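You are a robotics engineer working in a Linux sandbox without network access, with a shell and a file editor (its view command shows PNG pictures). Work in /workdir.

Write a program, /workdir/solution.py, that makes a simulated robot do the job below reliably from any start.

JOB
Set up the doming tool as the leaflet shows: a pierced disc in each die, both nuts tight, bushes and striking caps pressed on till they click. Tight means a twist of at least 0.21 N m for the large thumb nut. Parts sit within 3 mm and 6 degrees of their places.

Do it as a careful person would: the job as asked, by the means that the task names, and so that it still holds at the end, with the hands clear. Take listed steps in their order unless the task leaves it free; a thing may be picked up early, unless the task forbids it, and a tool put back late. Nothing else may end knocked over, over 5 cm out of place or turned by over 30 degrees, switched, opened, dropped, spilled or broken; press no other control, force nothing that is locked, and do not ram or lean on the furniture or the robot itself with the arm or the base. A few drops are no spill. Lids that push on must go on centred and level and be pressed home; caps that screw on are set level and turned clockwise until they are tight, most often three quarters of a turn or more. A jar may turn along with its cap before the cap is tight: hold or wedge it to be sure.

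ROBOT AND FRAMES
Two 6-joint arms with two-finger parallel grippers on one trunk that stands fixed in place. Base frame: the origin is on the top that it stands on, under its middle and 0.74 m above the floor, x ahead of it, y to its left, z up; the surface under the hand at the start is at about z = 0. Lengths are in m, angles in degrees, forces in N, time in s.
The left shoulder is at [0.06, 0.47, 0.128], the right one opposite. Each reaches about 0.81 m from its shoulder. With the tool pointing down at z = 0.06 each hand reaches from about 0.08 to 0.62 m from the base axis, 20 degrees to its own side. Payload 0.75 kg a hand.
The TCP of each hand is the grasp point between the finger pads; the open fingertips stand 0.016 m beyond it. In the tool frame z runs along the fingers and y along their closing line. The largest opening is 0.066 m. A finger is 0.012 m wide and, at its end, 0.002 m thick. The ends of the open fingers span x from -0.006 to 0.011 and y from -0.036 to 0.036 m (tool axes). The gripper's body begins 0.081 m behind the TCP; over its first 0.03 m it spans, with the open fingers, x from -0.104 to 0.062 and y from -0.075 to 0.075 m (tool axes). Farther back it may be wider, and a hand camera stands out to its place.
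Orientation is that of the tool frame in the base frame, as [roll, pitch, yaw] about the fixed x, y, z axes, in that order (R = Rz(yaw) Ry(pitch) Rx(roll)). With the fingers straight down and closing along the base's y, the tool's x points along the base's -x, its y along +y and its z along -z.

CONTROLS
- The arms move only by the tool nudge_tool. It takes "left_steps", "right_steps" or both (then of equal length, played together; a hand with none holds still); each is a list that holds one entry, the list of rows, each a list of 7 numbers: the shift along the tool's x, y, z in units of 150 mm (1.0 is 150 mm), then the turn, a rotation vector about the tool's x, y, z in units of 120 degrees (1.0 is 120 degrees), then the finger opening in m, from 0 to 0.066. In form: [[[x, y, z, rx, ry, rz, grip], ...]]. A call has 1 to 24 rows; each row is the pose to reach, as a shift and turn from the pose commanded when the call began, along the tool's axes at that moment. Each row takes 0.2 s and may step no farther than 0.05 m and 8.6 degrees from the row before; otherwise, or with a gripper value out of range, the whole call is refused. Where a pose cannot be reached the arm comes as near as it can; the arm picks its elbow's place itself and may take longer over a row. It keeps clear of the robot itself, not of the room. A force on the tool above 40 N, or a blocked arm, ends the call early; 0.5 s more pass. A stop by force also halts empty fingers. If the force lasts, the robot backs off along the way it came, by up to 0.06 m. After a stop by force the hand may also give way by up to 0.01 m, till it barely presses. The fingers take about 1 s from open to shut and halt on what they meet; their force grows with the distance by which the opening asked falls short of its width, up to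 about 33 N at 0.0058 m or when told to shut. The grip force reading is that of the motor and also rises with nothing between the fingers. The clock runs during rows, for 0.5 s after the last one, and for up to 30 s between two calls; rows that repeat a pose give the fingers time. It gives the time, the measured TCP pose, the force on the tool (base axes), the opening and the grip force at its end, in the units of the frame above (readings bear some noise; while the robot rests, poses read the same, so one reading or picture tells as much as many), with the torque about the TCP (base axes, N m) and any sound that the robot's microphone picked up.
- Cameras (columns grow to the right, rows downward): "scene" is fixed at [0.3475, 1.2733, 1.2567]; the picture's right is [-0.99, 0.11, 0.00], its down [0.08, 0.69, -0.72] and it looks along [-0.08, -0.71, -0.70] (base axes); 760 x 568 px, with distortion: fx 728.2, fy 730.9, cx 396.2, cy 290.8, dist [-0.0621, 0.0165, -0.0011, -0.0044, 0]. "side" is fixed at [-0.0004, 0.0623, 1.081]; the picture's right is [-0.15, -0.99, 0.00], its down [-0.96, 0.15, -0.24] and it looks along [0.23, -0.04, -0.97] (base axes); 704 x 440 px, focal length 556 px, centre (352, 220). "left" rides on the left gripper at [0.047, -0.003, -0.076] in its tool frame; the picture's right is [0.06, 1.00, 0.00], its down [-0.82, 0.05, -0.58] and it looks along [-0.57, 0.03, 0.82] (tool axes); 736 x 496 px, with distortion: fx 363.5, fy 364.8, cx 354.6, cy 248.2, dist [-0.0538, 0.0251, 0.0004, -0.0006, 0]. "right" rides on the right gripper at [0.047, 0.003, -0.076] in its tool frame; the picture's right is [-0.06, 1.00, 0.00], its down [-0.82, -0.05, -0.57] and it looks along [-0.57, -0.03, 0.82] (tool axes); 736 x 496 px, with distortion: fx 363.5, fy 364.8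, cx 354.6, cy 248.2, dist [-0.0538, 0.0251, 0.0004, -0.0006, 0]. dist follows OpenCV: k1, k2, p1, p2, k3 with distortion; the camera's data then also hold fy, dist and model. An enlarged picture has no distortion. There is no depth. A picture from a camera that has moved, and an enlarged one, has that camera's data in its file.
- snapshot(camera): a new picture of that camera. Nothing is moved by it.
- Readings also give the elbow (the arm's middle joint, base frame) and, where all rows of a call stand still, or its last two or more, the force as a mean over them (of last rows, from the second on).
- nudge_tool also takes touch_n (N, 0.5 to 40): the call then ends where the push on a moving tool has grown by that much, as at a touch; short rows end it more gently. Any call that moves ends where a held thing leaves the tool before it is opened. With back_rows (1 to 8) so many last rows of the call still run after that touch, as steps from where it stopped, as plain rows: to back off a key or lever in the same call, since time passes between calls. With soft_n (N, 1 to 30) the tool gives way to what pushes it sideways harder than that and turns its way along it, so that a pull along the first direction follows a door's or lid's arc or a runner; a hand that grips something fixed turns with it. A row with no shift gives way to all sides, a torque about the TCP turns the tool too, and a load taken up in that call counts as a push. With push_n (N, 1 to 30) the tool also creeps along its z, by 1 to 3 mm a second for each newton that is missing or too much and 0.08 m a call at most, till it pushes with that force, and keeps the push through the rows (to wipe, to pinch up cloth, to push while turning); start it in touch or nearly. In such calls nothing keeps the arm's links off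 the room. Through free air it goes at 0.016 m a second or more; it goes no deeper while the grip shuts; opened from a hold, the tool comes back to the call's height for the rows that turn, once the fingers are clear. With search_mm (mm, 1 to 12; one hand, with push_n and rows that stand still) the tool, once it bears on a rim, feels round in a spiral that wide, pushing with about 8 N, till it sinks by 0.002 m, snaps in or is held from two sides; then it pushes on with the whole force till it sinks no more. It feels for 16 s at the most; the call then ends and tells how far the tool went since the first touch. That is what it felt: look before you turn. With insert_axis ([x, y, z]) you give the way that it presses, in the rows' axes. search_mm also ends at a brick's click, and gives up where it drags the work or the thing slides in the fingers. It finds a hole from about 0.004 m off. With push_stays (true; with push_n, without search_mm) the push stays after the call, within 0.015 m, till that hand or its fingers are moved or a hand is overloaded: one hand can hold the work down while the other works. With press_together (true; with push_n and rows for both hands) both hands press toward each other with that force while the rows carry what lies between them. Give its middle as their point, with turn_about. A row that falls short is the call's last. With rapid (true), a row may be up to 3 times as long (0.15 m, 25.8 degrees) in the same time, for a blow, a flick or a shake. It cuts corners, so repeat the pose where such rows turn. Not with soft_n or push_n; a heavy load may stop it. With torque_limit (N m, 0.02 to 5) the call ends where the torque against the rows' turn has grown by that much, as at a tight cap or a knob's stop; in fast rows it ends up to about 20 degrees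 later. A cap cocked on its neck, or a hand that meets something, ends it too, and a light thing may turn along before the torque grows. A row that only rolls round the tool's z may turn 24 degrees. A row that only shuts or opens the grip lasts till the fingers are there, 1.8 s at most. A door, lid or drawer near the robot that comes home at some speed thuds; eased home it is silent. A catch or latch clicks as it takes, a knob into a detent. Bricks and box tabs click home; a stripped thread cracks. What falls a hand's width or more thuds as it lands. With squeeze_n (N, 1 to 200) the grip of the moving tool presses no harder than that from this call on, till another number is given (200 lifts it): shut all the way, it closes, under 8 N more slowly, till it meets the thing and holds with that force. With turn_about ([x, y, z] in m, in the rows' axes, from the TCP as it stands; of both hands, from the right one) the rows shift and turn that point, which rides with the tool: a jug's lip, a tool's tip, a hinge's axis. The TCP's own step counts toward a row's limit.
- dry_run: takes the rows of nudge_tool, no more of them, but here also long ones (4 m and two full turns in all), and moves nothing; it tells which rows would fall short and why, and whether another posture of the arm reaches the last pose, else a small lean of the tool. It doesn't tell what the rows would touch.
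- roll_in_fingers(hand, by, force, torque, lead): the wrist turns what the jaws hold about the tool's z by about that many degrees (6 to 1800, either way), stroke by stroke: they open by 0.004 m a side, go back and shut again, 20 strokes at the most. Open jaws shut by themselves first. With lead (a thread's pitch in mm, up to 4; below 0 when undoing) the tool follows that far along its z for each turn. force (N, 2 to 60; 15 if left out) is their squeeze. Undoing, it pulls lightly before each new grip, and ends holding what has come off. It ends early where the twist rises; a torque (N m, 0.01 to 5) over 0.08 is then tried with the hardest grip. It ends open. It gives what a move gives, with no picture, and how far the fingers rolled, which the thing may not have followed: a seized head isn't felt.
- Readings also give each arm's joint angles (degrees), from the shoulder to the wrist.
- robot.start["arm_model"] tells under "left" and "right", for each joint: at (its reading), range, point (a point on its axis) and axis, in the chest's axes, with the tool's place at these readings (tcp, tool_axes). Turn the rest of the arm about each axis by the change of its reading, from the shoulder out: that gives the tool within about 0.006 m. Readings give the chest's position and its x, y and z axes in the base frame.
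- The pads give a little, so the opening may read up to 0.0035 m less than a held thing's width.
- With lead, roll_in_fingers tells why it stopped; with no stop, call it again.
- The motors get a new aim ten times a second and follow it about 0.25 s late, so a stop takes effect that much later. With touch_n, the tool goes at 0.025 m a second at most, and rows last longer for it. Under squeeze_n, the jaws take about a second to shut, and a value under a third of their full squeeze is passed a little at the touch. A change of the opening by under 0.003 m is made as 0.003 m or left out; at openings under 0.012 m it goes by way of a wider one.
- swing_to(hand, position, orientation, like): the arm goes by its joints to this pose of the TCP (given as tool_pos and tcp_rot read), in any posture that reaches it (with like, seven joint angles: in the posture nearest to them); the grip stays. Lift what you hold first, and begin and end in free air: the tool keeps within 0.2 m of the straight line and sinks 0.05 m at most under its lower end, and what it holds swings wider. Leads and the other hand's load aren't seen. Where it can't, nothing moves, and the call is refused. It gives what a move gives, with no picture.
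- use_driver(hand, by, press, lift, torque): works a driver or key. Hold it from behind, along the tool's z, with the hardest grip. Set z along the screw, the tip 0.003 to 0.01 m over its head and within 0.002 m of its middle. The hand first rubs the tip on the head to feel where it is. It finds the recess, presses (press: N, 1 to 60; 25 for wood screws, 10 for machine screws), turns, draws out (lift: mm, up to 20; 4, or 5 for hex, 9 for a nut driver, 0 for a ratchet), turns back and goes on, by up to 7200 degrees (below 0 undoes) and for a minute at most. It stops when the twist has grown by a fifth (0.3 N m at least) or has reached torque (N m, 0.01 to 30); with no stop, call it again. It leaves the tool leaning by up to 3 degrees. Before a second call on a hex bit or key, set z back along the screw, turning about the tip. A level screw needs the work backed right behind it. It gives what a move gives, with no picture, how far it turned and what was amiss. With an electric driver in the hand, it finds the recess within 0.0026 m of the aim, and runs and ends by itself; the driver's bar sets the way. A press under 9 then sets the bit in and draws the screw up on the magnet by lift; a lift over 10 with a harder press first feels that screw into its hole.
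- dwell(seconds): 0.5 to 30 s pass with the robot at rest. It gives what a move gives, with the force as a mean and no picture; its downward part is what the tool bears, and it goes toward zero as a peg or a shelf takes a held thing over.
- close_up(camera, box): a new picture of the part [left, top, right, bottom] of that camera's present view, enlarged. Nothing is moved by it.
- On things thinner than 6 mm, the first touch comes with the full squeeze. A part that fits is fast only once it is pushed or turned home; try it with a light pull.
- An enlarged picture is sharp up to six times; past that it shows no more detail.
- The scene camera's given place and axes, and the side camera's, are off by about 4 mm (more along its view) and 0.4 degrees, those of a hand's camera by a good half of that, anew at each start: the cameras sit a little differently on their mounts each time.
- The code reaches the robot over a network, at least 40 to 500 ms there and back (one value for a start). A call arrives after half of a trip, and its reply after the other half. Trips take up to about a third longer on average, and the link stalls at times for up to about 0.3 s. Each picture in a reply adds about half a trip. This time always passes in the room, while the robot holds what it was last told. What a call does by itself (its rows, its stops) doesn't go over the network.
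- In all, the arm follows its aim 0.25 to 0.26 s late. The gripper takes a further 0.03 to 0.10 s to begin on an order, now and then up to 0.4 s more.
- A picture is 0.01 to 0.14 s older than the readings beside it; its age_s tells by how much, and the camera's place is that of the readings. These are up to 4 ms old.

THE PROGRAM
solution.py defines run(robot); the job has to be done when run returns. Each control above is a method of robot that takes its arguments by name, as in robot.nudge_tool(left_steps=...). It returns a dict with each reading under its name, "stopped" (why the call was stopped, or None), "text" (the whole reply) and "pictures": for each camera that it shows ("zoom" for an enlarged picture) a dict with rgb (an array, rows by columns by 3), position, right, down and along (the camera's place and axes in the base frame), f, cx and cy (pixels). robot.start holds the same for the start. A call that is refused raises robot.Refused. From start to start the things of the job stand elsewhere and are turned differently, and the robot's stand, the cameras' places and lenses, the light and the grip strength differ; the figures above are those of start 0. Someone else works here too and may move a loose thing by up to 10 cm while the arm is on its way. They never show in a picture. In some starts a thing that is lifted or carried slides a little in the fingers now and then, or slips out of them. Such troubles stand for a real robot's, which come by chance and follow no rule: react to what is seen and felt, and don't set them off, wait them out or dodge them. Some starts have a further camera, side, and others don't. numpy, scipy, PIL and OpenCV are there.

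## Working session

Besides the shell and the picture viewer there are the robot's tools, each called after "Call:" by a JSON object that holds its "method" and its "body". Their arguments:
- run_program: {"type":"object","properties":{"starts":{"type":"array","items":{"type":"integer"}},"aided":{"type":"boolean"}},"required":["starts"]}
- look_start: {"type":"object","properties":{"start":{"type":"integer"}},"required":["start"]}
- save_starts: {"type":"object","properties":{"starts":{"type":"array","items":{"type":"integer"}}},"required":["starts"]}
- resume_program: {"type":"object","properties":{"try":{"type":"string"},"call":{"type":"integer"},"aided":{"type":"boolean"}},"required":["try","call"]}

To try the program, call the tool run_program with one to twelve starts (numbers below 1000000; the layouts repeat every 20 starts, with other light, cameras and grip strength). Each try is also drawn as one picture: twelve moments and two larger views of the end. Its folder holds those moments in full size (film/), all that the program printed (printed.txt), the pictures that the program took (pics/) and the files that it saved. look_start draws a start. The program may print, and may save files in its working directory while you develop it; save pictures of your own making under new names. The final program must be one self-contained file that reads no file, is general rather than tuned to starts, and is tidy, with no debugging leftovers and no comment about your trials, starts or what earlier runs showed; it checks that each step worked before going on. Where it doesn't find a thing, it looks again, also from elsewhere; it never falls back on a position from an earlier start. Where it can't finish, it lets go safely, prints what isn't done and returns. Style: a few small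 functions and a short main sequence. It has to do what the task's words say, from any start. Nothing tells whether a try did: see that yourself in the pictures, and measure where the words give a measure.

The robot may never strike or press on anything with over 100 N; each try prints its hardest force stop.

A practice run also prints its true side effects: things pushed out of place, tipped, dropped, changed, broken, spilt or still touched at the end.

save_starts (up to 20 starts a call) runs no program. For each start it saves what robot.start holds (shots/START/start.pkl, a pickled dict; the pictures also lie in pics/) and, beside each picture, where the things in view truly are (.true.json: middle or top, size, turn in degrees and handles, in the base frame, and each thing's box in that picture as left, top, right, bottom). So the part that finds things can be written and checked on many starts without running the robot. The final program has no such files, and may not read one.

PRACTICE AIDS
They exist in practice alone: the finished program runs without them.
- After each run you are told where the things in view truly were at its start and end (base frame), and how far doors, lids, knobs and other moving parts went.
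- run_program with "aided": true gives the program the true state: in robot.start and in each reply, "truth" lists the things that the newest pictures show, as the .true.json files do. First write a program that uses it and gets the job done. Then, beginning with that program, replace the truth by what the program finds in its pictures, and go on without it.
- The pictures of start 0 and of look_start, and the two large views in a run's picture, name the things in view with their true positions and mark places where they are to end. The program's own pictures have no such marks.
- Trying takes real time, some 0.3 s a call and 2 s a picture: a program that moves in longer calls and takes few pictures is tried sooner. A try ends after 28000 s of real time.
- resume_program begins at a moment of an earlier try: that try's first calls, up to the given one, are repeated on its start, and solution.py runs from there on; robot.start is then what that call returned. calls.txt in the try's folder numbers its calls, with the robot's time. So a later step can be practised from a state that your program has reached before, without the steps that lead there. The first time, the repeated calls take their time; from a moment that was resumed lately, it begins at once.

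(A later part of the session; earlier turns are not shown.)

```bash
cd /workdir && cat src/40* src/50* src/60*
```

```text
# ---------------------------------------------------------------- pictures

class Picture:
    """A picture of a hand camera, as log brightness and two log colour ratios."""

    def __init__(self, arm, data):
        self.arm, self.opening = arm, arm.opening
        self.joints = arm.inverse(camera_pose(data) @ inv(arm.given_mount))
        self.focal = np.float32([data["f"], data.get("fy", data["f"])])
        self.centre = np.float32([data["cx"], data["cy"]]) - 0.5
        self.lens = data.get("dist", np.zeros(5))
        red, green, blue = cv2.split(np.log(cv2.GaussianBlur(data["rgb"].astype(np.float32), (0, 0), 0.8) + 6))
        self.image = cv2.merge([(red + green + blue) / 3, 2.5 * (red - green), 2 * (blue - green)])
        self.place_camera()
        self.mask_fingers()

    def place_camera(self):
        self.camera = self.arm.forward(self.joints + self.arm.offset) @ self.arm.mount

    @cached_property
    def edge_tensor(self):
        """For each pixel, the strength and direction of the edge there."""
        smooth = cv2.GaussianBlur(self.image, (0, 0), 1.2)
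        gx, gy = cv2.Sobel(smooth, -1, 1, 0) / 8, cv2.Sobel(smooth, -1, 0, 1) / 8
        xx, xy, yy = (cv2.transform(product, np.ones((1, 3))) for product in (gx * gx, gx * gy, gy * gy))
        return cv2.merge([xx, xy, yy]) * (self.clear / (xx + yy + 0.035 ** 2))[..., None]

    def mask_fingers(self):
        self.clear = np.zeros(self.image.shape[:2], np.uint8)
        self.clear[1:-1, 1:-1] = 1
        for finger in (half for shadow in FINGER_SHADOWS for half in both_fingers(shadow, self.opening)):
            corners = apply(inv(self.arm.mount), finger * MM)
            pixels = corners[:, :2] / corners[:, 2:] * self.focal + self.centre
            cv2.fillConvexPoly(self.clear, cv2.convexHull(pixels.astype(np.int32)), 0)
        self.clear = cv2.erode(self.clear, np.ones((7, 7)))

    def without(self, things):
        """The mask of the pixels that show neither the fingers nor these things."""
        clear = self.clear.copy()
        for frame, length, width, height, radius in (body for thing in things for body in thing.solid):
            ring = round_edge(0, radius + MM, 0, (0, 0))[0]
            rim = ring + np.sign(ring) * [length, width, 0]
            corners = apply(inv(self.camera) @ frame, np.vstack([rim - height * Z, rim + height * Z]))
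            if corners[:, 2].min() > 0:
                cv2.fillConvexPoly(clear, cv2.convexHull(self.pixels(corners).astype(np.int32)), 0)
        return clear

    def pixels(self, points):
        """Where points in the camera's frame appear; far outside for those that it can't see."""
        depth = np.maximum(points[..., 2], 1e-3)
        a, b = np.clip(points[..., 0] / depth, -1.5, 1.5), np.clip(points[..., 1] / depth, -1.5, 1.5)
        k1, k2, p1, p2, _ = map(float, self.lens)
        square = a * a + b * b
        gain = 1 + square * (k1 + k2 * square) + 2 * (p1 * b + p2 * a)
        return np.stack([a * gain + p2 * square, b * gain + p1 * square], -1) * self.focal + self.centre

    def in_view(self, points, others=()):
        """Which of these world points the picture shows, past the fingers and these other things."""
        seen = sample(self.clear, self.pixels(apply(inv(self.camera), points))) > 0
        seen[seen] = ~hidden(self.camera[:3, 3], points[seen], others)
        return seen

    def nearness(self, point):
        """How well the picture shows the surroundings of this point."""
        return self.in_view(point + box_of_shifts(20, 10)).mean() / norm(point - self.camera[:3, 3])

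    def outline(self, shape, frame, others=()):
        """The edge points, with their directions, that a shape at this pose shows; in the shape's frame."""
        points, tangents = shape.outline(apply(inv(frame), self.camera[:3, 3]))
        seen = self.in_view(apply(frame, points), others)
        return points[seen], tangents[seen]

    def find_edges(self, points, tangents, reach, image=None):
        """Near each point (camera frame), the likeliest edge across its tangent: pixel, normal and strength."""
        pixels = self.pixels(points)
        along = unit(self.pixels(points + 1e-4 * tangents) - pixels)
        normal = along[:, ::-1] * [-1, 1]
        steps = np.arange(-1.5 * reach - 1, 1.5 * reach + 1.1, 0.5)
        line = pixels[:, None] + steps[:, None] * normal[:, None]
        profile = sum(sample(self.image if image is None else image, line + side * along[:, None])
                      for side in (-1.5, 0, 1.5)) / 3
        slope = norm(np.atleast_3d(profile[:, 2:] - profile[:, :-2]), axis=-1)
        before, at, after = slope[:, :-2], slope[:, 1:-1], slope[:, 2:]
        strength = (at / (at + 0.06)) ** 2 * (at >= after) * (at > before)
        strength *= sample(self.clear, line[:, 2:-2])
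        best = np.arange(len(points)), (strength * np.exp(-0.5 * (steps[2:-2] / reach) ** 2)).argmax(1)
        fine = np.clip((before - after)[best] / np.minimum((before - 2 * at + after)[best], -1e-9), -1, 1)
        return pixels + (steps[2:-2][best[1]] + fine / 4)[:, None] * normal, normal, strength[best]

    def edge_score(self, points, tangents, shifts):
        """How many of the points (camera frame) lie on a matching edge, for each shift of them all."""
        a, b = unit(self.pixels(points + 1e-4 * tangents) - self.pixels(points)).T
        weights = np.c_[b * b - a * a / 2, -3 * a * b, a * a - b * b / 2].astype(np.float32)
        values = sample(self.edge_tensor, self.pixels(np.float32(shifts)[:, None] + np.float32(points)))
        return values.reshape(len(shifts), -1) @ weights.ravel()


def sample(image, pixels):
    flat = pixels.astype(np.float32).reshape(len(pixels), -1, 2)
    values = cv2.remap(image, flat, None, cv2.INTER_LINEAR) if flat.size else np.zeros(0, image.dtype)
    return values.reshape(pixels.shape[:-1] + image.shape[2:])


def refine(sights, frames, size, reaches, images=None):
    """Fit unknowns x (in units of their expected spread) to the edges in pictures.

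    sights: (picture, points, tangents); frames(x): for each sight the pose of its points in the camera's frame.
    Returns x and, for each sight, how well each point lies on an edge."""
    x = np.zeros(size)
    start = frames(x)
    rates = np.array([[np.r_[b[:3, 3] - a[:3, 3], turn_vector(b[:3, :3] @ a[:3, :3].T)] / 0.01
                       for a, b in zip(start, frames(0.01 * e))] for e in np.eye(size)]).transpose(1, 2, 0)
    for reach in reaches:
        found = [picture.find_edges(apply(frame, points), tangents @ frame[:3, :3].T, reach, images and images[picture])
                 for (picture, points, tangents), frame in zip(sights, frames(x))]
        for _ in range(2):
            matrix, gradient, fits = np.eye(size), x.copy(), []
            for (picture, points, _), (edge, normal, strength), frame, rate in zip(sights, found, frames(x), rates):
                seen = apply(frame, points)
                error = ((picture.pixels(seen) - edge) * normal).sum(1)
                pull = np.c_[normal, -(normal * seen[:, :2]).sum(1) / seen[:, 2]] * picture.focal[0] / seen[:, 2:]
                rows = np.c_[pull, np.cross(seen - frame[:3, 3], pull)] @ rate
                weight = strength / (1 + (error / (0.4 * reach)) ** 2) ** 2 / max(1, 0.4 * reach) ** 2
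                matrix += rows.T @ (weight[:, None] * rows)
                gradient += rows.T @ (weight * error)
                fits.append(np.minimum(strength / 0.2, 1) * np.exp(-(error / 1.1) ** 4))
            x = x - np.linalg.solve(matrix, gradient)
    return x, fits


def scan(pictures, shape, frame, shifts, others=()):
    """The share of the shape's outline that lies on edges, for each of these world shifts of its pose."""
    total, count = np.zeros(len(shifts)), 20
    for picture in pictures:
        points, tangents = picture.outline(shape, frame, others)
        if len(points):
            view, thin = inv(picture.camera), slice(None, None, 1 + len(points) // 90)
            seen = view @ frame
            total += picture.edge_score(apply(seen, points[thin]), tangents[thin] @ seen[:3, :3].T,
                                        shifts @ view[:3, :3].T)
            count += len(points[thin])
    return total / count - 0.002 * norm(shifts, axis=1) / MM


def fit(pictures, shape, frame, spread, others=(), reaches=(3, 2, 1.5)):
    """The shape's pose fitted to the pictures' edges, and the share of its outline that then lies on one.

    spread: 6 x n, the twists about the shape's middle by which the pose may be off."""
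    sights = [(picture, *picture.outline(shape, frame, others)) for picture in pictures]
    sights = [sight for sight in sights if len(sight[1]) > 5]
    if not sights:
        return frame, 0.0
    views, centred = [inv(sight[0].camera) for sight in sights], frame @ pose(position=shape.middle)

    def placed(x):
        return nudged(centred, spread @ x) @ pose(position=-shape.middle)

    x, fits = refine(sights, lambda x: [view @ placed(x) for view in views], spread.shape[1], reaches)
    fits = np.concatenate(fits)
    return placed(x), fits.sum() / (len(fits) + 15)


def spread(shift, rise, lean, spin=0):
    """Expected errors of a pose: sideways and upward in mm, leaning and spinning in degrees."""
    return np.diag([shift * MM, shift * MM, rise * MM, lean * DEG, lean * DEG, spin * DEG])


def box_of_shifts(reach, step, rises=(0,)):
    side = np.arange(-reach, reach + step / 2, step)
    return np.stack(np.meshgrid(side, side, rises), -1).reshape(-1, 3) * MM
# ---------------------------------------------------------------- calibration

# Ranges of log brightness, log(R/G) and log(B/G), each relative to the table's.
COLOURS = {
    "left board": [(-0.7, 2), (0.18, 0.5), (-0.42, -0.04)],
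    "bolster": [(-1.3, 0.5), (-0.02, 0.18), (0.07, 0.4)],
    "plate": [(-1.3, 2), (-0.2, 0.04), (0.12, 0.5)],
    "die": [(-0.6, 2), (0.03, 0.2), (0.02, 0.22)],
    "disc": [(-0.6, 2), (0.05, 0.28), (-0.1, 0.2)],
    "sleeve": [(-3, 2), (0.74, 3), (-0.4, 0.3)],
    "nut": [(-1.2, 2), (0.03, 0.5), (-1.3, -0.3)],
    "bush": [(-1.5, 2), (0.42, 0.85), (-0.8, -0.24)],
    "cap": [(-1.2, 2), (0.03, 0.46), (-3, -0.42)],
}
COLOURS["right board"] = COLOURS["left board"]
COLOURS["washer"] = COLOURS["punch"] = COLOURS["die"]
FINGERTIP = np.array([4, 0, 16]) * MM
MOUNT_SPREAD = np.repeat([4 * MM, 0.25 * DEG], 3)
OFFSET_SPREAD = np.array([0.3, 1, 1, 4, 3, 4]) * DEG
FLAT_SPREAD = np.array([20 * MM, 20 * MM, 0.2 * MM, 0.05 * DEG, 0.05 * DEG, 8 * DEG])


def likeness(picture, colours, name):
    """How well pixel values of this picture fit a named colour, from 0 to 1."""
    values = (colours - picture.arm.table_colour) / np.float32([1, 2.5, 2])
    low, high = np.float32(COLOURS[name]).T
    inside = np.minimum(values - low, high - values) / np.float32([0.2, 0.05, 0.05])
    return np.clip(inside.min(-1) + 0.5, 0, 1)


def table_grid(x_range, y_range, z, step):
    return np.stack(np.meshgrid(np.arange(*x_range, step), np.arange(*y_range, step), z, indexing="ij"), -1).squeeze()


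def learn_table_colour(arm, pictures):
    """The table is the greenest large thing in view; all colours are judged against it."""
    grid, colours = table_grid((0.1, 0.44), (-0.6, 0.6), 0, 0.005), []
    for picture in pictures:
        pixels = picture.pixels(apply(inv(picture.camera), grid))
        colours.append(sample(picture.image, pixels)[sample(picture.clear, pixels) > 0])
    colours = np.vstack(colours)
    arm.table_colour = np.median(colours[abs(colours[:, 1] - np.percentile(colours[:, 1], 22)) < 0.1], axis=0)


def mosaic(pictures, points, name, hidden=()):
    """The share of the pictures that show this colour at these points, and how many pictures show them at all."""
    total = count = 0
    for picture in pictures:
        pixels = picture.pixels(apply(inv(picture.camera), points))
        clear = sample(picture.without(hidden), pixels)
        total = total + clear * likeness(picture, sample(picture.image, pixels), name)
        count = count + clear
    return total / np.maximum(count, 1), count


def find_slab(pictures, kind, y_range, headings, z=0.0):
    """Roughly where a large oblong thing lies, by its colour."""
    step, (length, width, height) = 0.004, SHAPES[kind].block[1] * [2, 2, 1]
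    grid = table_grid((0.04, 0.56), (y_range[0] - 0.16, y_range[1] + 0.16), z + height, step)
    share, count = mosaic(pictures, grid, kind)
    evidence = ((share - 0.4) * (count > 0)).astype(np.float32)
    a, b = np.mgrid[-38:39, -38:39] * step
    best = []
    for heading in headings:
        along, across = a * np.cos(heading) + b * np.sin(heading), b * np.cos(heading) - a * np.sin(heading)
        beyond = np.maximum(abs(along) - length / 2, abs(across) - width / 2)
        score = cv2.filter2D(evidence, -1, np.float32(2 * (beyond < 0) - 1 * (beyond < 0.016)))[30:-30, 40:-40]
        spot = np.unravel_index(score.argmax(), score.shape)
        best.append((score[spot], heading, *grid[30:-30, 40:-40][spot][:2]))
    _, heading, x, y = max(best)
    return Thing(kind, pose(turn(heading * Z), [x, y, z]))


def calibrate_mount(arm, pictures):
    """Find where the hand camera truly sits, from the outline of its open fingers."""
    picture, opening = pictures[0], np.mean([each.opening for each in pictures])
    lines = [line for finger in both_fingers(FINGER_EDGE, opening) for line in zip(finger, finger[1:])]
    points, tangents, _ = Shape(lines=lines).edges
    blend = np.log(sum(np.exp(each.image[..., 0]) for each in pictures))
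    dark = cv2.GaussianBlur(np.float32(blend < np.median(blend[picture.clear > 0]) - 0.55), (0, 0), 2)
    picture.clear[:] = 1
    for image, reaches in (dark, (40, 24, 12, 6)), (blend, (3, 2, 1.5)):
        x, _ = refine([(picture, points, tangents)], lambda x: [inv(nudged(arm.mount, x * MOUNT_SPREAD))],
                      6, reaches, {picture: image})
        arm.mount = nudged(arm.mount, x * MOUNT_SPREAD)
    for each in pictures:
        each.place_camera()
        each.mask_fingers()


def calibrate_joints(pictures, landmarks, reaches, images=None):
    """Fit the joint offsets, the cameras' turn about the fingertips and the landmarks to all pictures at once."""
    arms = list(dict.fromkeys(picture.arm for picture in pictures))
    before = [(arm.offset, arm.mount) for arm in arms], [thing.frame for thing in landmarks]
    sights = [(picture, *picture.outline(thing.shape, thing.frame, set(landmarks) - {thing}), thing)
              for picture in pictures for thing in landmarks]
    sights = [sight for sight in sights if len(sight[1]) > 15]

    def place(x):
        for arm, (offset, mount), change in zip(arms, before[0], x[:9 * len(arms)].reshape(-1, 9)):
            arm.offset = offset + change[:6] * OFFSET_SPREAD
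            arm.mount = pose(turn(change[6:] * 0.1 * DEG), FINGERTIP) @ shifted(mount, -FINGERTIP)
        for thing, frame, change in zip(landmarks, before[1], x[9 * len(arms):].reshape(-1, 6)):
            thing.frame = nudged(frame, change * FLAT_SPREAD)
        for picture in pictures:
            picture.place_camera()
        return [inv(sight[0].camera) @ sight[3].frame for sight in sights]

    x, fits = refine([sight[:3] for sight in sights], place, 9 * len(arms) + 6 * len(landmarks), reaches, images)
    place(x)
    return np.concatenate(fits).mean()


def calibrate_arm(arm, pictures):
    """Calibrate one arm on the parts board before it and on the bolster, and return these two."""
    learn_table_colour(arm, pictures)
    calibrate_mount(arm, pictures)
    board = find_slab(pictures, arm.side + " board", np.sort(arm.sign * np.array([0.08, 0.48])),
                      np.arange(-12, 13, 3) * DEG)
    woods = {}
    for picture in pictures:
        wood = cv2.morphologyEx(likeness(picture, picture.image, board.kind), cv2.MORPH_CLOSE, np.ones((31, 31)))
        woods[picture] = cv2.GaussianBlur(cv2.morphologyEx(wood, cv2.MORPH_OPEN, np.ones((9, 9))), (0, 0), 2)
    for reaches in (40, 30), (20, 12, 8):
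        calibrate_joints(pictures, [board], reaches, woods)
    calibrate_joints(pictures, [board], (6, 4, 3))
    beside = board.frame[1, 3] - arm.sign * 0.275
    bolster = find_slab(pictures, "bolster", (beside - 0.09, beside + 0.09), np.arange(0, 180, 4) * DEG)
    for reaches in (10, 6), (4, 3):
        calibrate_joints(pictures, [board, bolster], reaches)
    return board, bolster


def join_arms(arms, landmarks, pictures):
    """Swing each arm, with what it has found, about its shoulder till both agree on the bolster's place."""
    (_, left), (_, right) = landmarks
    levers = [np.cross(Z, bolster.middle - arm.shoulder)[:2] for arm, (_, bolster) in zip(arms, landmarks)]
    swings = np.linalg.solve(np.array(levers).T * [1, -1], (right.middle - left.middle)[:2])
    for arm, things, swing in zip(arms, landmarks, swings):
        arm.offset = arm.offset + swing * np.eye(6)[0]
        for thing in things:
            thing.frame = pose(turn(swing * Z), arm.shoulder) @ shifted(thing.frame, -arm.shoulder)
    for picture in pictures:
        picture.place_camera()
# ---------------------------------------------------------------- finding parts

REVERSIBLE = "sleeve", "nut", "washer", "disc", "plate"
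FLAT = "disc", "washer"
SURE = 1.15
LOOKALIKES = ("bolster", "die", "punch", "disc", "washer"), ("cap", "nut"), ("sleeve",), ("bush",)
GOOD_LOOK = {"die": 0.48, "punch": 0.48, "disc": 0.5, "washer": 0.55}


def with_axis(shape, axis, middle):
    """The pose of a turned part with this axis and middle."""
    tip = np.arccos(np.clip(axis[2], -1, 1)) * unit(np.cross(Z, axis) + 1e-9 * X)
    return pose(turn(tip), middle) @ pose(position=-shape.middle)


def colour_match(pictures, thing, others):
    """The share of the part's body that shows the part's colour in the pictures."""
    points, total, count = apply(thing.frame, thing.shape.flesh), 0, 3
    for picture in pictures:
        seen = points[picture.in_view(points, others)]
        pixels = picture.pixels(apply(inv(picture.camera), seen))
        total += likeness(picture, sample(picture.image, pixels), thing.kind).sum() if len(seen) else 0
        count += len(seen)
    return total / count


def piercing(pictures, disc, others):
    """How thickly the pictures show edges on the face of a disc."""
    points, values = apply(disc.frame, box_of_shifts(12, 2)), [np.zeros(20)]
    for picture in pictures:
        seen = points[picture.in_view(points, others)]
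        if len(seen):
            values.append(sample(picture.edge_tensor, picture.pixels(apply(inv(picture.camera), seen)))[:, ::2].sum(1))
    return np.concatenate(values).mean()


def colour_spots(pictures, kind, others, area):
    """Places where the pictures agree on a lump of this part's colour that no other thing explains, best first."""
    shape, step = SHAPES[kind], 0.004
    grid = table_grid(*area, np.arange(0.003, 0.02 + max(shape.height, shape.radius), 0.006), step)
    alike = [other for other in others if any(other.kind in family and kind in family for family in LOOKALIKES)]
    share, count = mosaic(pictures, grid.reshape(len(grid), -1, 3), kind, alike)
    share = (share * np.minimum(count / 2.5, 1)).reshape(grid.shape[:3])
    width = shape.radius / step
    lump = gaussian_filter(share, (0.6 * width, 0.6 * width, 0.6), mode="nearest")
    lump -= 0.8 * gaussian_filter(share, (1.6 * width, 1.6 * width, 0.6), mode="nearest")
    peaks = (lump == maximum_filter(lump, (int(1.5 * width) | 1,) * 2 + (30,))) & (lump > 0.06)
    return grid[peaks][np.argsort(-lump[peaks])]


def best_pose(pictures, kind, frames, shifts, others, tries=1, doubt=None):
    """Of these poses, each shifted about, the one that fits the pictures best.

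    The part's `score` is above 1 where edges and colour surely bear it out; `evidence` weighs it against rivals."""
    shape, scored, parts = SHAPES[kind], [], []
    doubt = spread(3, 2, 0.5 if kind in FLAT else 5) if doubt is None else doubt
    for frame in frames:
        scores = scan(pictures, shape, frame, shifts, others)
        scored.append((scores.max(), shifted(frame, shifts[scores.argmax()])))
    for _, frame in sorted(scored, key=lambda pair: -pair[0])[:tries]:
        for reaches in (4, 3), (2, 1.5):
            frame, sharp = fit(pictures, shape, frame, doubt, others, reaches)
        part = Thing(kind, frame)
        edges = (sharp + scan(pictures, shape, frame, ORIGIN[None], others)[0]) / 2
        part.score = edges / GOOD_LOOK.get(kind, 0.6) * min(1, 0.3 + colour_match(pictures, part, others) / 0.6)
        if kind == "disc":
            part.score *= min(1, piercing(pictures, part, others) / 0.5)
        part.evidence = (part.score - 0.6) * sum(len(p.outline(shape, frame, others)[0]) for p in pictures)
        parts.append(part)
    return best(parts)


def best(parts):
    return max(parts, key=lambda part: part.evidence)


def tipped(shape, axis, middle, tilts):
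    """Poses about this middle with the axis tipped to all sides by these angles, some 20 degrees apart."""
    base = with_axis(shape, axis, middle)[:3, :3]
    return [with_axis(shape, base @ turn(around * Z) @ turn(tilt * DEG * Y) @ Z, middle) for tilt in tilts
            for around in np.linspace(0, 2 * np.pi, round(1 + 18 * np.sin(tilt * DEG)), endpoint=False)]


def polish(pictures, part, others):
    """The part's pose, after trying whether it truly leans otherwise or lies the other way round."""
    for _ in range(3):
        axis, shifts = part.frame[:3, 2], box_of_shifts(4, 2, (-2.5, 0, 2.5, 5))
        rivals = [best_pose(pictures, part.kind, tipped(part.shape, axis, part.middle, (12, 24)), shifts, others, 3)]
        if part.kind not in REVERSIBLE:
            flipped = tipped(part.shape, -axis, part.middle, (0,))
            rivals.append(best_pose(pictures, part.kind, flipped, box_of_shifts(10, 2), others))
        if best(rivals).evidence < part.evidence * (1.25 if part.kind in FLAT else 1.05):
            break
        part = best(rivals)
    return part


def floors(spot, kind, others):
    """The heights at which a part near this spot may stand."""
    tops = {0.0}
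    for thing in others:
        if thing.shape.block is not None or thing.kind == kind + " stand":
            top = thing.frame[2, 3] + thing.solid[0][3] * 2
            if distance(np.r_[spot[:2], top], thing.solid[:1]) < 0.02:
                tops.add(round(top, 3))
    return sorted(tops)


def find_parts(pictures, kind, wanted, others, area):
    """Parts of this kind that are not among the others, best first."""
    shape, parts = SHAPES[kind], []
    spots = colour_spots(pictures, kind, others, area)[:wanted + 5]
    views = [sorted(pictures, key=lambda picture: -picture.nearness(spot))[:4] for spot in spots]
    for spot, near in zip(spots, views):
        frames = [pose(position=[*spot[:2], z]) for z in floors(spot, kind, others)]
        parts.append(best_pose(near, kind, frames, box_of_shifts(12, 2), others))
        if parts[-1].score > 0.9:
            parts[-1] = polish(near, parts[-1], others)
    for index, (spot, near) in enumerate(zip(spots, views)):
        sure = apart([part for part in parts if part.score > SURE])
        if len(sure) < wanted and not any(distance(spot, part.solid) < 5 * MM for part in sure):
            frames = tipped(shape, Z, spot, (22, 45, 68, 90, 115, 150, 180)[:4 if kind in REVERSIBLE else 7])
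            frames = [shifted(frame, (0.003 - Thing(kind, frame).lowest) * Z) for frame in frames]
            lying = best_pose(near, kind, frames, box_of_shifts(12, 3, (-3, 1, 5)), others, 5)
            parts[index] = best([parts[index], polish(near, lying, others) if lying.score > 0.65 else lying])
    return apart([part for part in parts if part.score > 0.85])


def find_plate(pictures, y_range):
    """The guide plate, on its rails, on the table or aslant between them; none if it isn't there."""
    plates = []
    for height, doubt in (0.021, spread(4, 2, 1, 3)), (0.008, spread(5, 8, 6, 3)):
        plate = find_slab(pictures, "plate", y_range, np.arange(0, 180, 4) * DEG, height)
        for reaches in (12, 8), (8, 5), (3, 2):
            plate.frame, plate.score = fit(pictures, plate.shape, plate.frame, doubt, reaches=reaches)
        plates += [plate] * int(plate.score > 0.4)
    return apart(plates)


def apart(parts):
    """These parts, best first, without those that overlap a better one."""
    kept = []
    for part in sorted(parts, key=lambda part: -part.score):
        if all(distance(apply(part.frame, part.shape.flesh), other.solid).min() > 0 for other in kept):
            kept.append(part)
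    return kept


def levelled(part):
    """The part's pose, set quite upright if it is nearly so: then it stands on something flat."""
    if tilt(part.frame) > 4 * DEG:
        return part.frame
    axis = part.frame[:3, 2]
    return pose(turn(np.cross(axis, np.sign(axis[2]) * Z)), part.middle) @ shifted(part.frame, -part.middle)
```

```bash
cd /workdir && cat src/70* src/75*
```

```text
# ---------------------------------------------------------------- the bench

# Places from which a hand looks at a strip of the table: x, y from the strip's middle, z, heading and pitch.
VIEWS = [(0.20, 0, 0.23, 0, -10), (0.31, 0.11, 0.23, -90, -8), (0.38, 0, 0.24, -165, -10),
         (0.29, -0.14, 0.21, -88, -5), (0.21, -0.17, 0.21, 5, -10), (0.32, -0.13, 0.22, 75, -8)]
FIXTURES = {
    "left board": [("disc stand", 5, 0), ("disc stand", 5, 75), ("washer stand", -60, -30), ("washer stand", -60, 85),
                   ("sleeve peg", 5, -78), ("sleeve peg", -55, -78), ("nut peg", -102, -50), ("nut peg", -102, 45)],
    "right board": [("holder", 88, 0), ("holder", 88, 85)],
}
PARTS = {"plate": 1, "sleeve": 2, "bush": 2, "cap": 2, "nut": 2, "die": 2, "punch": 2, "disc": 2, "washer": 2}


class Bench:
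    """The arms and all that is known of the things before them."""

    def __init__(self, robot):
        self.arms = [Arm(robot, "left"), Arm(robot, "right")]
        self.fixed, self.loose, self.assembly = [], [], []
        self.held = self.grasp = None

    def things(self, *leave_out):
        return [thing for thing in self.assembly + self.fixed + self.loose if thing not in leave_out]

    def missing(self, kind):
        return PARTS[kind] - sum(thing.kind == kind for thing in self.things() + [self.held] * bool(self.held))

    def place(self, x, height):
        """The pose of a seat, given in mm on the bolster."""
        return self.assembly[0].frame @ pose(position=np.array([x, 0, height]) * MM)

    @property
    def far_edge(self):
        return self.fixed[0].frame[0, 3] + 0.125

    @property
    def surroundings(self):
        """Bodies to keep out of: the leaflet, what stands behind it, and the robot's own column."""
        slope = pose(turn(29 * DEG * Y), [self.far_edge + 0.01, 0, 0]) @ pose(position=0.5 * X)
        return [(slope, 0.5, 1, 0.5, 0), (pose(position=[self.far_edge + 0.575, 0, 0]), 0.5, 1, 1, 0),
                (pose(position=[0, -0.03, 0]), 0.01, 0.08, 1, 0.05)]

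    def obstacles(self, place, *leave_out):
        """The bodies that a hand at this place could meet."""
        near = [thing for thing in self.things(*leave_out) if norm(thing.middle - place) < 0.18 + thing.shape.extent]
        return [body for thing in near for body in thing.solid] + self.surroundings

    def use(self, arm):
        """Give the room over the table to this arm, and park the other."""
        if arm is not self.arm:
            self.park()
            self.arm = arm

    def park(self):
        self.travel(pose(hand_axes(0), [0.28, 0.56 * self.arm.sign, 0.22]))

    def travel(self, goal):
        """Carry the hand, and what it holds, over all that stands on the way to this pose."""
        arm, start = self.arm, self.arm.tool
        way = np.linspace(start[:2, 3], goal[:2, 3], 12)
        tops = [apply(body[0], body[3] * Z)[2] + (body[4] if abs(body[0][2, 2]) < 0.9 else 0)
                for thing in self.things() for body in thing.solid
                if norm(way - body[0][:2, 3], axis=1).min() < 0.15 + body[1]]
        points = hand_points(arm.opening)[0]
        if self.held:
            points = np.vstack([points, apply(inv(self.grasp), self.held.shape.edges[0])])
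        ends = [shifted(end, max(0, max(tops + [0.04]) + 0.02 - apply(end, points)[:, 2].min()) * Z)
                for end in (start, goal)]
        inward = [shifted(end, min(0, self.far_edge - 0.08 - end[0, 3]) * X) if self.fixed else end for end in ends]
        arm.move(*[within_reach(arm, stop) for stop in (ends[0], *inward, ends[1])])
        arm.move(goal, step=0.015)

    def look_round(self, middle):
        """Pictures from all sides of the strip of the table about this y."""
        arm, pictures = self.arm, []
        for x, y, z, heading, pitch in VIEWS:
            view = pose(hand_axes(heading * DEG * arm.sign, pitch * DEG), [x, middle + y * arm.sign, z])
            (arm.move if pictures else self.travel)(within_reach(arm, view))
            pictures.append(arm.look())
        return pictures

    def survey(self):
        """Look at both boards and the bolster, calibrate the arms on them, and find the parts."""
        found, pictures = {}, []
        for arm in self.arms[::-1]:
            self.use(arm)
            arm.move(pose(hand_axes(0), [0.3, 0.275 * arm.sign - 0.045, 0.27]))
            own = [arm.look()]
            learn_table_colour(arm, own)
            board = find_slab(own, arm.side + " board", np.sort(arm.sign * np.array([0.1, 0.46])), [0])
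            own += self.look_round(board.frame[1, 3])
            found[arm] = calibrate_arm(arm, own)
            pictures += own
        (left, bolster), (right, _) = landmarks = [found[arm] for arm in self.arms]
        join_arms(self.arms, landmarks, pictures)
        calibrate_joints(pictures, [left, right, bolster], (4, 3, 2))
        self.assembly = [bolster]
        self.fixed = [left, right] + [Thing(kind, board.frame @ pose(position=np.array([x, y, 9]) * MM))
                                      for board in (left, right) for kind, x, y in FIXTURES[board.kind]]
        self.search(pictures)

    def look_again(self, y):
        """New pictures of the strip of the table about this y, with the assembly found in them anew."""
        if not self.held:
            self.use(self.arms[int(y < (self.fixed[0].frame[1, 3] + self.fixed[1].frame[1, 3]) / 2)])
            self.arm.grip = WIDE_OPEN
        pictures = self.look_round(y)
        if abs(self.assembly[0].frame[1, 3] - y) < 0.15 and not self.see_assembly(pictures):
            plated = any(thing.kind == "plate" for thing in self.assembly)
            slab = find_slab(pictures, "plate" if plated else "bolster", (y - 0.2, y + 0.2),
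                             np.arange(0, 180, 3) * DEG, 0.06 * plated).frame
            half_turn = pose(turn(np.pi * Z * (slab[:3, 0] @ self.assembly[0].frame[:3, 0] < 0)), -0.06 * plated * Z)
            self.see_assembly(pictures, slab @ half_turn)
        return pictures

    def see_assembly(self, pictures, guess=None):
        """Move the known assembly to where the pictures show it. False if they don't."""
        group, frame, others = Group(self.assembly), self.assembly[0].frame, self.loose + [self.held] * bool(self.held)
        seen, shifts = frame if guess is None else guess, box_of_shifts(6, 1)
        seen = shifted(seen, shifts[scan(pictures, group, seen, shifts, others).argmax()])
        if guess is not None:
            seen, _ = fit(pictures, group, seen, spread(5, 0.3, 0.02, 3), others, (10, 6, 4))
        for reaches in (4, 3), (2, 1.5):
            seen, share = fit(pictures, group, seen, spread(1, 0.3, 0.02, 0.2), others, reaches)
        note("assembly", self.arm, self.assembly[0], seen, share)
        if share > 0.42:
            for thing in self.assembly:
                thing.frame = seen @ inv(frame) @ thing.frame
        return share > 0.42

    def forget_moved(self, pictures):
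        """Forget the loose parts that these pictures should show and don't."""
        for part in list(self.loose):
            near = [picture for picture in pictures if picture.nearness(part.middle) > 2.5]
            if len(near) > 1 and best_pose(near, part.kind, [part.frame], box_of_shifts(4, 2), self.things(part)).score < 0.6:
                self.loose.remove(part)

    def search(self, pictures):
        """Add the missing parts that the pictures show."""
        left, right = self.fixed[:2]
        area = (0.07, self.far_edge + 0.025), (right.frame[1, 3] - 0.28, left.frame[1, 3] + 0.26)
        for kind in filter(self.missing, PARTS):
            if kind == "plate":
                found = find_plate(pictures, area[1])
            else:
                found = find_parts(pictures, kind, self.missing(kind), self.things(), area)
            taken = self.surroundings + [body for part in self.loose for body in part.solid]
            self.loose += [part for part in found if distance(part.middle, taken) > 3 * MM][:self.missing(kind)]
        note("found", self.arm, None)


def within_reach(arm, tool):
    """This pose, drawn toward the shoulder or pushed from it as far as the arm needs."""
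    inward = unit((arm.shoulder - tool[:3, 3]) * [1, 1, 0])
    options = [shifted(tool, step * inward) for step in sorted(np.arange(-20, 61) * 0.004, key=abs)]
    return next((option for option in options if arm.margin(option) > -2 * DEG), tool)
# ---------------------------------------------------------------- choosing grasps

# Width, height of the grip above the part's foot, and how far the fingertips reach past it, in mm.
GRIPS = {"die": (55.8, 19, 9), "disc": (40.9, 0.5, 2.5), "sleeve": (23.4, 27, 8), "plate": (57.7, 5, 7),
         "washer": (23.4, 2, 4), "nut": (29.4, 9, 5), "bush": (52.8, 16.5, 4), "punch": (36.1, 48, 8),
         "cap": (38, 8.5, 5)}
FINGER_LEVELS = [(16, -1.1, 8.8), (10, -3, 11), (2, -6, 13.5), (-8, -10, 16), (-20, -15, 18), (-32, -20, 20),
                 (-45, -25, 23), (-58, -31, 32)]
DETOUR = 2.5
STANDOFF = pose(position=-0.045 * Z)
Leg = namedtuple("Leg", "cost arm part frame tool goal", defaults=(np.inf, None, None, None, None, None))


def hand_points(opening):
    """Points on the hand in the tool's frame, and the room that each of them needs."""
    finger = np.array([(x, y, z) for z, low, high in FINGER_LEVELS for x in np.linspace(low, high, 3)
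                       for y in (0, min(26, 2.4 + 0.42 * (16 - z)))])
    boxes = [((-25, 0, 25), np.linspace(-77, 77, 7), (-81, -110)), ((43, 62), (-10, 10), (-81, -102)),
             ((-110, -85, -60), (-30, 0, 30), (-100, -145)), ((-30, 30), (-30, 30), (-140, -170, -200))]
    body = [np.stack(np.meshgrid(*box), -1).reshape(-1, 3) for box in boxes]
    points = np.vstack([*both_fingers(finger, opening), *body]) * MM
    return points, np.interp(points[:, 2], [-0.08, 0.016], [0.008, 0])


def open_for(kind):
    return min(WIDE_OPEN, (GRIPS[kind][0] + 14) * MM)


def lies_flat(bench, part):
    """Whether a thin part lies on something so broad that the fingertips can't reach under its rim."""
    below = part.middle + round_edge(0, part.shape.radius + MM, -part.shape.height / 2 - 2 * MM, (0, 0))[0]
    covered = np.minimum(distance(below, bench.obstacles(part.middle, part)), below[:, 2]) < MM
    return part.kind in FLAT + ("plate",) and covered.mean() > 0.7


def grasps(bench, part, frame):
    """Poses of the tool in the part's frame, for each pitch that may serve as the part lies."""
    _, height, depth = GRIPS[part.kind]
    lean = np.arccos(np.clip(frame[2, 2], -1, 1)) / DEG
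    pitches = [pitch for pitch in range(-140, 141, 10) if abs(abs(pitch) - lean) <= (40 if lean < 20 else 56)]
    pad = np.array([4, 0, 16 - (height - 1.5 if lies_flat(bench, part) else depth)]) * MM
    return [pose(hand_axes(0, pitch * DEG), height * MM * Z) @ pose(position=-pad) for pitch in pitches]


def best_stance(bench, arm, part, frame, grasp, rise):
    """The cost and the tool's pose of the best way to hold the part at this pose, with `rise` of room above it."""
    spins = np.arange(0, 360, 180 if part.kind == "plate" else 15) * DEG
    options = []
    for tool in (frame @ pose(spin) @ grasp for spin in turn(spins[:, None] * Z)):
        if tool[2, 2] < -np.cos(58 * DEG) and abs(tool[2, 1]) < 0.45 and arm.margin(tool) > 0:
            stops = tool, tool @ STANDOFF, shifted(tool, rise * Z)
            margin = min(map(arm.margin, stops))
            cost = ((tilt(tool) / (30 * DEG)) ** 2 + 8 * tool[2, 1] ** 2 + 1.5 * max(0, 1 - margin / (18 * DEG)) ** 2
                    + 0.3 * (arm.inverse(tool)[5] / np.pi) ** 2)
            options += [(cost, stops)] * int(margin > 0)
    points, room = hand_points(open_for(part.kind))
    bodies, chosen = bench.obstacles(frame[:3, 3], part), (np.inf, None)
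    for cost, stops in sorted(options, key=lambda option: option[0]):
        if cost < chosen[0]:
            cloud = np.array([apply(stop, points) for stop in stops])
            gap = np.minimum(distance(cloud, bodies), cloud[..., 2] + MM) - room
            cost += 2 * np.clip(1 - gap[:, room > MM].min() / (8 * MM), 0, 1) ** 2 + 4 * max(0, -gap.min() / MM)
            if cost < chosen[0] and gap.min() > -3 * MM:
                chosen = cost, stops[0]
    return chosen


def ways_to_pick(bench, part):
    ways, frames = [], [part.frame]
    if part.kind in REVERSIBLE:
        frames.append(part.frame @ pose(turn(np.pi * X), part.shape.height * Z))
        frames = [frame for frame in frames if frame[2, 2] > -0.6]
    for arm, frame in product(bench.arms, frames):
        for grasp in grasps(bench, part, frame):
            cost, tool = best_stance(bench, arm, part, frame, grasp, 0.03)
            ways += [Leg(cost, arm, part, frame, tool)] * (tool is not None)
    return sorted(ways, key=lambda way: way.cost)


def best_leg(bench, ways, goal, rise):
    """Of these ways to pick a part, the best one for setting it down at the goal."""
    chosen = Leg()
    for way in ways:
        if way.cost < chosen.cost:
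            cost = way.cost + best_stance(bench, way.arm, way.part, goal, inv(way.frame) @ way.tool, rise)[0]
            chosen = way._replace(cost=cost, goal=goal) if cost < chosen.cost else chosen
    return chosen


def resting_places(bench, part, lying):
    """Poses in which the part can be left on clear table, those first that both arms reach best."""
    spots = table_grid((0.12, bench.far_edge - 0.04), (-0.4, 0.4), 0.006, 0.02).reshape(-1, 3)
    room = distance(spots, [body for thing in bench.things(part) for body in thing.solid] + bench.surroundings)
    room -= part.shape.extent
    cost = np.max([norm(spots - arm.shoulder, axis=1) for arm in bench.arms], 0) - 2 * np.minimum(room, 0.035)
    chosen, frames = [], []
    for spot in spots[room > 0.005][np.argsort(cost[room > 0.005])] * [1, 1, 0]:
        if len(chosen) < 5 and all(norm(spot - other) > 0.04 for other in chosen):
            chosen.append(spot)
            frames += [pose(position=spot)] * (part.kind != "punch")
            frames += [with_axis(part.shape, unit((arm.shoulder - spot) * [1, 1, 0]), spot + part.shape.radius * Z)
                       for arm in bench.arms if lying]
    return frames


def plan(bench, part, seat, rise):
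    """The next leg of the part's way to its seat: straight there, or to a place where it can be gripped anew."""
    ways, frame = ways_to_pick(bench, part), part.frame
    chosen = best_leg(bench, ways, seat, rise)
    for goal in resting_places(bench, part, frame[2, 2] < 0.7 and part.kind not in FLAT):
        if ways and chosen.cost > DETOUR + ways[0].cost:
            leg = best_leg(bench, ways, goal, 0.03)
            if leg.cost + DETOUR < chosen.cost:
                part.frame = goal
                onward = min(best_leg(bench, ways_to_pick(bench, part), seat, rise).cost, 30 - 10 * goal[2, 2])
                part.frame = frame
                chosen = min(chosen, leg._replace(cost=leg.cost + DETOUR + onward), key=lambda each: each.cost)
    return chosen
```

```bash
cd /workdir && cat src/80* src/85* src/90*
```

```text
# ---------------------------------------------------------------- handling

SQUEEZE = {"disc": 4, "washer": 10}
PAD = np.array([4, 0, 10]) * MM


def follow(bench, picture, part):
    """Correct the pose of a part that ought to be at or near its known place."""
    seen = best_pose([picture], part.kind, [part.frame], box_of_shifts(7, 1), bench.things(part), 1, spread(2, 1, 1.5, 2))
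    note("check", bench.arm, part, seen.frame, seen.score)
    if seen.score < 0.75:
        raise Setback("it isn't where it should be")
    part.frame = levelled(seen)


def pick(bench, leg):
    """Grip the part as planned, after a close look, and lift it."""
    arm, part, grasp = leg.arm, leg.part, inv(leg.frame) @ leg.tool
    bench.use(arm)
    arm.grip, part.frame = open_for(part.kind), leg.frame
    bench.travel(leg.tool @ STANDOFF)
    bench.loose.remove(part)
    follow(bench, arm.look(), part)
    tool = part.frame @ grasp
    arm.move(tool @ pose(position=-0.02 * Z), shifted(tool, 0.007 * Z), step=0.012)
    arm.settle(tool[:3, 3], tolerance=1.2 * MM)
    if norm((arm.tool - tool)[:3, 3]) > 5 * MM:
        raise Setback("something is in the fingers' way")
    if lies_flat(bench, part):
        arm.bear_down(3)
    grasp = inv(part.frame) @ arm.tool
    arm.set_grip(0, SQUEEZE.get(part.kind, 200))
    note("grip", arm, part)
    if abs(arm.opening / MM - GRIPS[part.kind][0] + 1.5) > 3.5:
        raise Setback("the fingers missed it")
    bench.held, bench.grasp = part, shifted(grasp, grasp[:3, 1] * (grasp[:3, 1] @ -grasp[:3, 3]))
    arm.move(shifted(arm.tool, 0.03 * Z), step=0.01)


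def see_in_hand(bench, picture):
    """Correct the known grasp from the picture, allowing for a part that has slid or swung in the fingers."""
    part, tool = bench.held, bench.arm.tool
    if bench.arm.opening < 0.7 * GRIPS[part.kind][0] * MM:
        raise Setback("it has slipped out")
    rivals = []
    for swings, slides, doubt in (([0], [0], (1, 0.3, 0.4, 0.3, 0.8, 0.3)),
                                  (range(-24, 25, 4), range(-4, 11), (1.5, 0.5, 1.5, 1, 3, 1))):
        frames = [tool @ pose(turn(swing * DEG * Y), PAD) @ shifted(inv(bench.grasp), -PAD) for swing in swings]
        shifts = np.array([(x, 0, z) for x in range(-6, 7) for z in slides]) * MM @ tool[:3, :3].T
        doubt = np.kron(np.eye(2), tool[:3, :3]) * doubt * np.repeat([MM, DEG], 3)
        rivals.append(best_pose([picture], part.kind, frames, shifts, (), 3, doubt))
    seen = rivals[int(rivals[1].score > 1.15 * rivals[0].score + 0.05)]
    note("hand", bench.arm, part, seen.frame, rivals)
    part.frame, bench.grasp = seen.frame, inv(seen.frame) @ tool


def stance(bench, goal, rise):
    """The best pose of the tool for holding its part at the goal."""
    _, tool = best_stance(bench, bench.arm, bench.held, goal, bench.grasp, rise)
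    if tool is None:
        raise Setback("it can't be set down as it is held")
    return tool


def aligned(bench, goal, tool):
    """The tool's pose that holds its part at the goal, turned as nearly like this pose as may be."""
    across = goal[:3, :3].T @ tool[:3, 1]
    spin = np.arctan2(across[1], across[0]) - np.arctan2(bench.grasp[1, 1], bench.grasp[0, 1])
    if bench.held.kind == "plate":
        spin = np.pi * round(spin / np.pi)
    return goal @ pose(turn(spin * Z)) @ bench.grasp


def line_up(bench, find_goal, entry):
    """Hold the part just over its goal, and correct by sight till two looks agree. Returns the goal."""
    arm, tool = bench.arm, stance(bench, find_goal(None), entry + 0.01)
    bench.travel(shifted(tool, (entry + 0.016) * Z))
    for looks in range(5):
        picture, before = arm.look(), tool
        see_in_hand(bench, picture)
        goal = find_goal(picture)
        tool = aligned(bench, goal, tool)
        change = norm((tool - before)[:3, 3]) + 0.04 * norm((tool - before)[:3, 2])
        if looks and change < 2 * MM:
            break
        if change > 8 * MM:
            tool = stance(bench, goal, entry + 0.01)
            bench.travel(shifted(tool, (entry + 0.016) * Z))
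        else:
            arm.move(shifted(tool, (entry + 0.008) * Z), step=0.006)
    return goal


def lower(bench, place, entry):
    """Let the held part down, gently where it enters. Returns how far above its place it comes to a stop."""
    arm, foot = bench.arm, inv(bench.grasp)[:3, 3]
    arm.settle(place + (entry + 0.003) * Z, foot)
    height, stalls = (apply(arm.tool, foot) - place)[2], 0
    while stalls < 2 and height > 0.5 * MM:
        note("lower", arm, None, place, foot)
        step = (4 + 3 * stalls) * MM if height > entry - 4 * MM or stalls else 14 * MM
        arm.creep(place + max(height - step, -(1 + 3 * stalls) * MM) * Z, foot, free=False)
        before, height = height, (apply(arm.tool, foot) - place)[2]
        stalls = stalls + 1 if before - height < MM else 0
    note("lowered", arm, None, place, foot)
    return height


def release(bench):
    """Take the load off the hand, open it and draw it back."""
    arm, tool = bench.arm, bench.arm.tool
    arm.move(tool, free=False)
    arm.set_grip(arm.opening + 0.012)
    bench.held = None
    arm.move(within_reach(arm, tool @ STANDOFF), step=0.015)


def set_down(bench, goal):
    """Leave the held part on the table at this pose, and see where it comes to rest."""
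    part = bench.held
    line_up(bench, lambda picture: goal, 0)
    lower(bench, goal[:3, 3], 0)
    release(bench)
    part.frame = goal
    follow(bench, bench.arm.look(), part)
    bench.loose.append(part)


def insert(bench, step, x):
    """Bring the held part down into its seat, with a new look and a slightly other aim if it stays on the rim."""
    def find_goal(picture):
        if picture and not bench.see_assembly([picture]):
            bench.look_again(bench.assembly[0].frame[1, 3])
        return bench.place(x, step.release)

    entry = (step.entry - step.release) * MM
    for aside in 0, 0, 1.3 * MM, -1.3 * MM:
        place = line_up(bench, find_goal, entry)[:3, 3]
        if lower(bench, place + aside * unit(bench.arm.tool[:3, 0] * [1, 1, 0]), entry) < 3.5 * MM:
            return
    raise Setback("it doesn't go in")


def check_seat(bench, pictures, step, x):
    """Add a part to the assembly if the pictures show it in its seat."""
    frames = [bench.place(x, step.seat - share * step.travel) for share in np.linspace(0, 1, 1 + int(step.travel))]
    seen = best_pose(pictures, step.kind, frames, box_of_shifts(3, 1), bench.things(), 1, spread(1, 1, 1.5, 1))
    off = min(norm((seen.frame - frame)[:3, 3]) for frame in frames)
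    note("seat", bench.arm, Thing(step.kind, frames[0]), seen.frame, seen.score)
    if seen.score > 0.75 and off < 3 * MM and tilt(seen.frame) < 5 * DEG:
        bench.assembly.append(Thing(step.kind, min(frames, key=lambda frame: norm((seen.frame - frame)[:3, 3]))))
        return bench.assembly[-1]
# ---------------------------------------------------------------- fastening

STROKE = 140 * DEG
NUT_GRIP = np.array([1.2, 0, 20]) * MM
PRESS_TIPS = np.array([6, 0, 16.6]) * MM
PRESS_SPANS = {"bush": 0.044, "cap": 0.012}


def hover_upright(bench, point, wrist, opening):
    """Bring the hand that best reaches this point over it, fingers straight down, with this wrist angle."""
    def over(arm):
        return pose(hand_axes(arm.inverse(pose(hand_axes(0), point))[0] - wrist), point)

    bench.use(max(bench.arms, key=lambda arm: min(arm.margin(over(arm)), 15 * DEG) + 3 * DEG * (arm is bench.arm)))
    bench.arm.grip = opening
    bench.travel(over(bench.arm))
    return bench.arm


def see_nut(bench, nut):
    seen = best_pose([bench.arm.look()], "nut", [nut.frame], box_of_shifts(3, 1, np.arange(-3, 2)), bench.things(nut),
                     1, spread(1, 2, 0.5))
    note("check", bench.arm, nut, seen.frame, seen.score)
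    if seen.score < 0.65:
        raise Setback("it isn't on its post")
    nut.frame = pose(nut.frame[:3, :3], seen.frame[:3, 3])


def screw_down(arm, nut, lean_on):
    """One clockwise stroke. Returns the twist that the nut then resists; the fingers end open."""
    arm.settle(nut.frame[:3, 3], NUT_GRIP)
    arm.set_grip(0)
    arm.bear_down(lean_on)
    arm.roll(STROKE - arm.aim[5], 12 * DEG, torque_limit=0.2)
    twists = [0]
    if arm.stopped:
        for _ in range(3):
            arm.roll(3 * DEG)
            twists.append(-arm.tool[:3, 2] @ arm.torque)
    else:
        arm.bear_down(-lean_on)
    note("stroke", arm, nut, None, twists)
    arm.set_grip(open_for("nut"))
    return np.mean(twists[-2:])


def tighten(bench, nut, home):
    """Turn the nut down its post, stroke by stroke, till it sits on the washer and resists a full twist."""
    arm, twist = hover_upright(bench, nut.frame[:3, 3] + 0.04 * Z, -STROKE, open_for("nut")), 0
    for _ in range(14):
        see_nut(bench, nut)
        gap = nut.frame[2, 3] - home[2, 3]
        if twist > 0.38 and gap < 2 * MM:
            return
        twist = screw_down(arm, nut, 3 * (gap > 5 * MM))
        arm.move(aligned_upright(arm.tool, nut.frame[:3, 3] + 0.032 * Z), step=0.012)
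        arm.roll(-STROKE - arm.aim[5])
    raise Setback("it doesn't get tight")


def aligned_upright(tool, point):
    return pose(hand_axes(np.arctan2(tool[1, 0], tool[0, 0]) + np.pi), point)


def press(bench, part, home):
    """Press the part home with the fingertips till it clicks, or till it is home under the hardest press."""
    top = (part.shape.height - 0.0005) * Z
    arm = hover_upright(bench, part.frame[:3, 3] + top + 0.04 * Z, 0, PRESS_SPANS[part.kind])
    follow(bench, arm.look(), part)
    place, tool = part.frame[:3, 3] + top, arm.tool
    arm.move(shifted(tool, place + 0.01 * Z - apply(tool, PRESS_TIPS)), step=0.012)
    arm.settle(place + 0.004 * Z, PRESS_TIPS)
    arm.creep(place - 0.002 * Z, PRESS_TIPS, free=False)
    for _ in range(9):
        note("press", arm, None, place, PRESS_TIPS)
        if clicked(bench) or norm(arm.force) > 32:
            break
        arm.bear_down(4)
    gap = apply(arm.tool, PRESS_TIPS)[2] - home[2, 3] - top[2]
    pressed_hard = arm.force[2] > 28 and gap < 1.2 * MM
    arm.move(shifted(arm.tool, 0.04 * Z), step=0.015)
    if not clicked(bench) and not pressed_hard:
        raise Setback("it hasn't clicked")


def clicked(bench):
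    return any(word in arm.heard for arm in bench.arms for word in ("snap", "click"))
# ---------------------------------------------------------------- the job

# In the leaflet's order. In mm on the bolster: the seats' x; the height of the part's foot where it enters, where it
# is let go and where it then sits; and how much farther fastening takes it.
Step = namedtuple("Step", "kind xs entry release seat travel fasten", defaults=(0, None))
STEPS = [Step("die", (36, -36), 23.5, 17.5, 17.5),
         Step("disc", (36, -36), 49.7, 49.7, 45.5),
         Step("sleeve", (98, -98), 91, 17.5, 17.5),
         Step("plate", (0,), 91, 59.7, 59.7),
         Step("washer", (98, -98), 91, 73, 69.7),
         Step("nut", (98, -98), 91, 80.7, 80.7, 7, tighten),
         Step("bush", (36, -36), 69.7, 61.3, 61.3, 1, press),
         Step("punch", (36, -36), 82, 46.4, 46.4),
         Step("cap", (36, -36), 116.1, 109.2, 109.2, 1.2, press)]


def find_one(bench, kind):
    """The loose parts of this kind, after searching the table strip by strip if none is known."""
    left, right = (board.frame[1, 3] for board in bench.fixed[:2])
    for share in 0.5, 0, 1, 0.25, 0.75, -0.25, 1.25, None:
        parts = [part for part in bench.loose if part.kind == kind]
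        if parts or share is None:
            return parts
        bench.search(bench.look_again(left + share * (right - left)))


def carry(bench, step, x):
    """Take a part one leg toward its seat. Returns the part once it sits there."""
    seat, rise = bench.place(x, step.release), (step.entry - step.release + 12) * MM
    legs = [plan(bench, part, seat, rise) for part in find_one(bench, step.kind)]
    leg = min(legs, key=lambda each: each.cost, default=Leg())
    note("leg", leg.arm, leg, seat)
    if not leg.arm:
        bench.loose = [part for part in bench.loose if part.kind != step.kind]
        raise Setback("no part was found that the fingers can take")
    pick(bench, leg)
    if leg.goal is not seat:
        return set_down(bench, leg.goal)
    for arm in bench.arms:
        arm.heard = ""
    insert(bench, step, x)
    release(bench)
    pictures = [bench.arm.look()]
    part = check_seat(bench, pictures, step, x)
    if not part:
        raise Setback("it doesn't sit in its seat")
    bench.see_assembly(pictures)
    return part


def free_hand(bench):
    """Leave on the table what the hand still holds, or else just open it."""
    arm, part = bench.arm, bench.held
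    if part and arm.opening > 0.7 * GRIPS[part.kind][0] * MM:
        stances = [(best_stance(bench, arm, part, goal, bench.grasp, 0.03)[0] - 5 * goal[2, 2], goal)
                   for goal in resting_places(bench, part, part.kind not in FLAT)]
        if stances:
            return set_down(bench, min(stances, key=lambda pair: pair[0])[1])
    release(bench)


def recover(bench, step, x):
    """Take stock about the place where the hand met trouble. Returns the part if it sits in its seat after all."""
    y = bench.arm.tool[1, 3]
    free_hand(bench)
    pictures = bench.look_again(y)
    part = bench.missing(step.kind) and check_seat(bench, pictures, step, x)
    bench.forget_moved(pictures)
    bench.search(pictures)
    return part


def install(bench, step, x):
    """Seat and fasten one part, taking stock and trying anew after each setback."""
    part, trouble = None, None
    for _ in range(12):
        try:
            part = recover(bench, step, x) if trouble else None
            trouble, part = None, part or carry(bench, step, x)
            if part and step.fasten:
                step.fasten(bench, part, bench.place(x, step.seat - step.travel))
                part.frame = bench.place(x, step.seat - step.travel)
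            if part:
                return
        except Setback as setback:
            print(f"{step.kind}: {setback}")
            bench.assembly = [thing for thing in bench.assembly if thing is not part]
            trouble = setback
    raise Setback(f"gave up on a {step.kind}")


def withdraw(bench):
    """Let go of what the hand holds and take it clear of the work."""
    for action in [free_hand] * bool(bench.held) + [release] * bool(bench.held) + [Bench.park] * 2:
        with suppress(Setback):
            action(bench)


def run(robot):
    bench = Bench(robot)
    to_do = [(step, x) for step in STEPS for x in step.xs]
    try:
        bench.survey()
        while to_do:
            install(bench, *to_do[0])
            to_do.pop(0)
    except (Setback, robot.Refused) as reason:
        print(f"Stopped: {reason}. Not done:", ", ".join(step.kind for step, _ in to_do))
    withdraw(bench)
```

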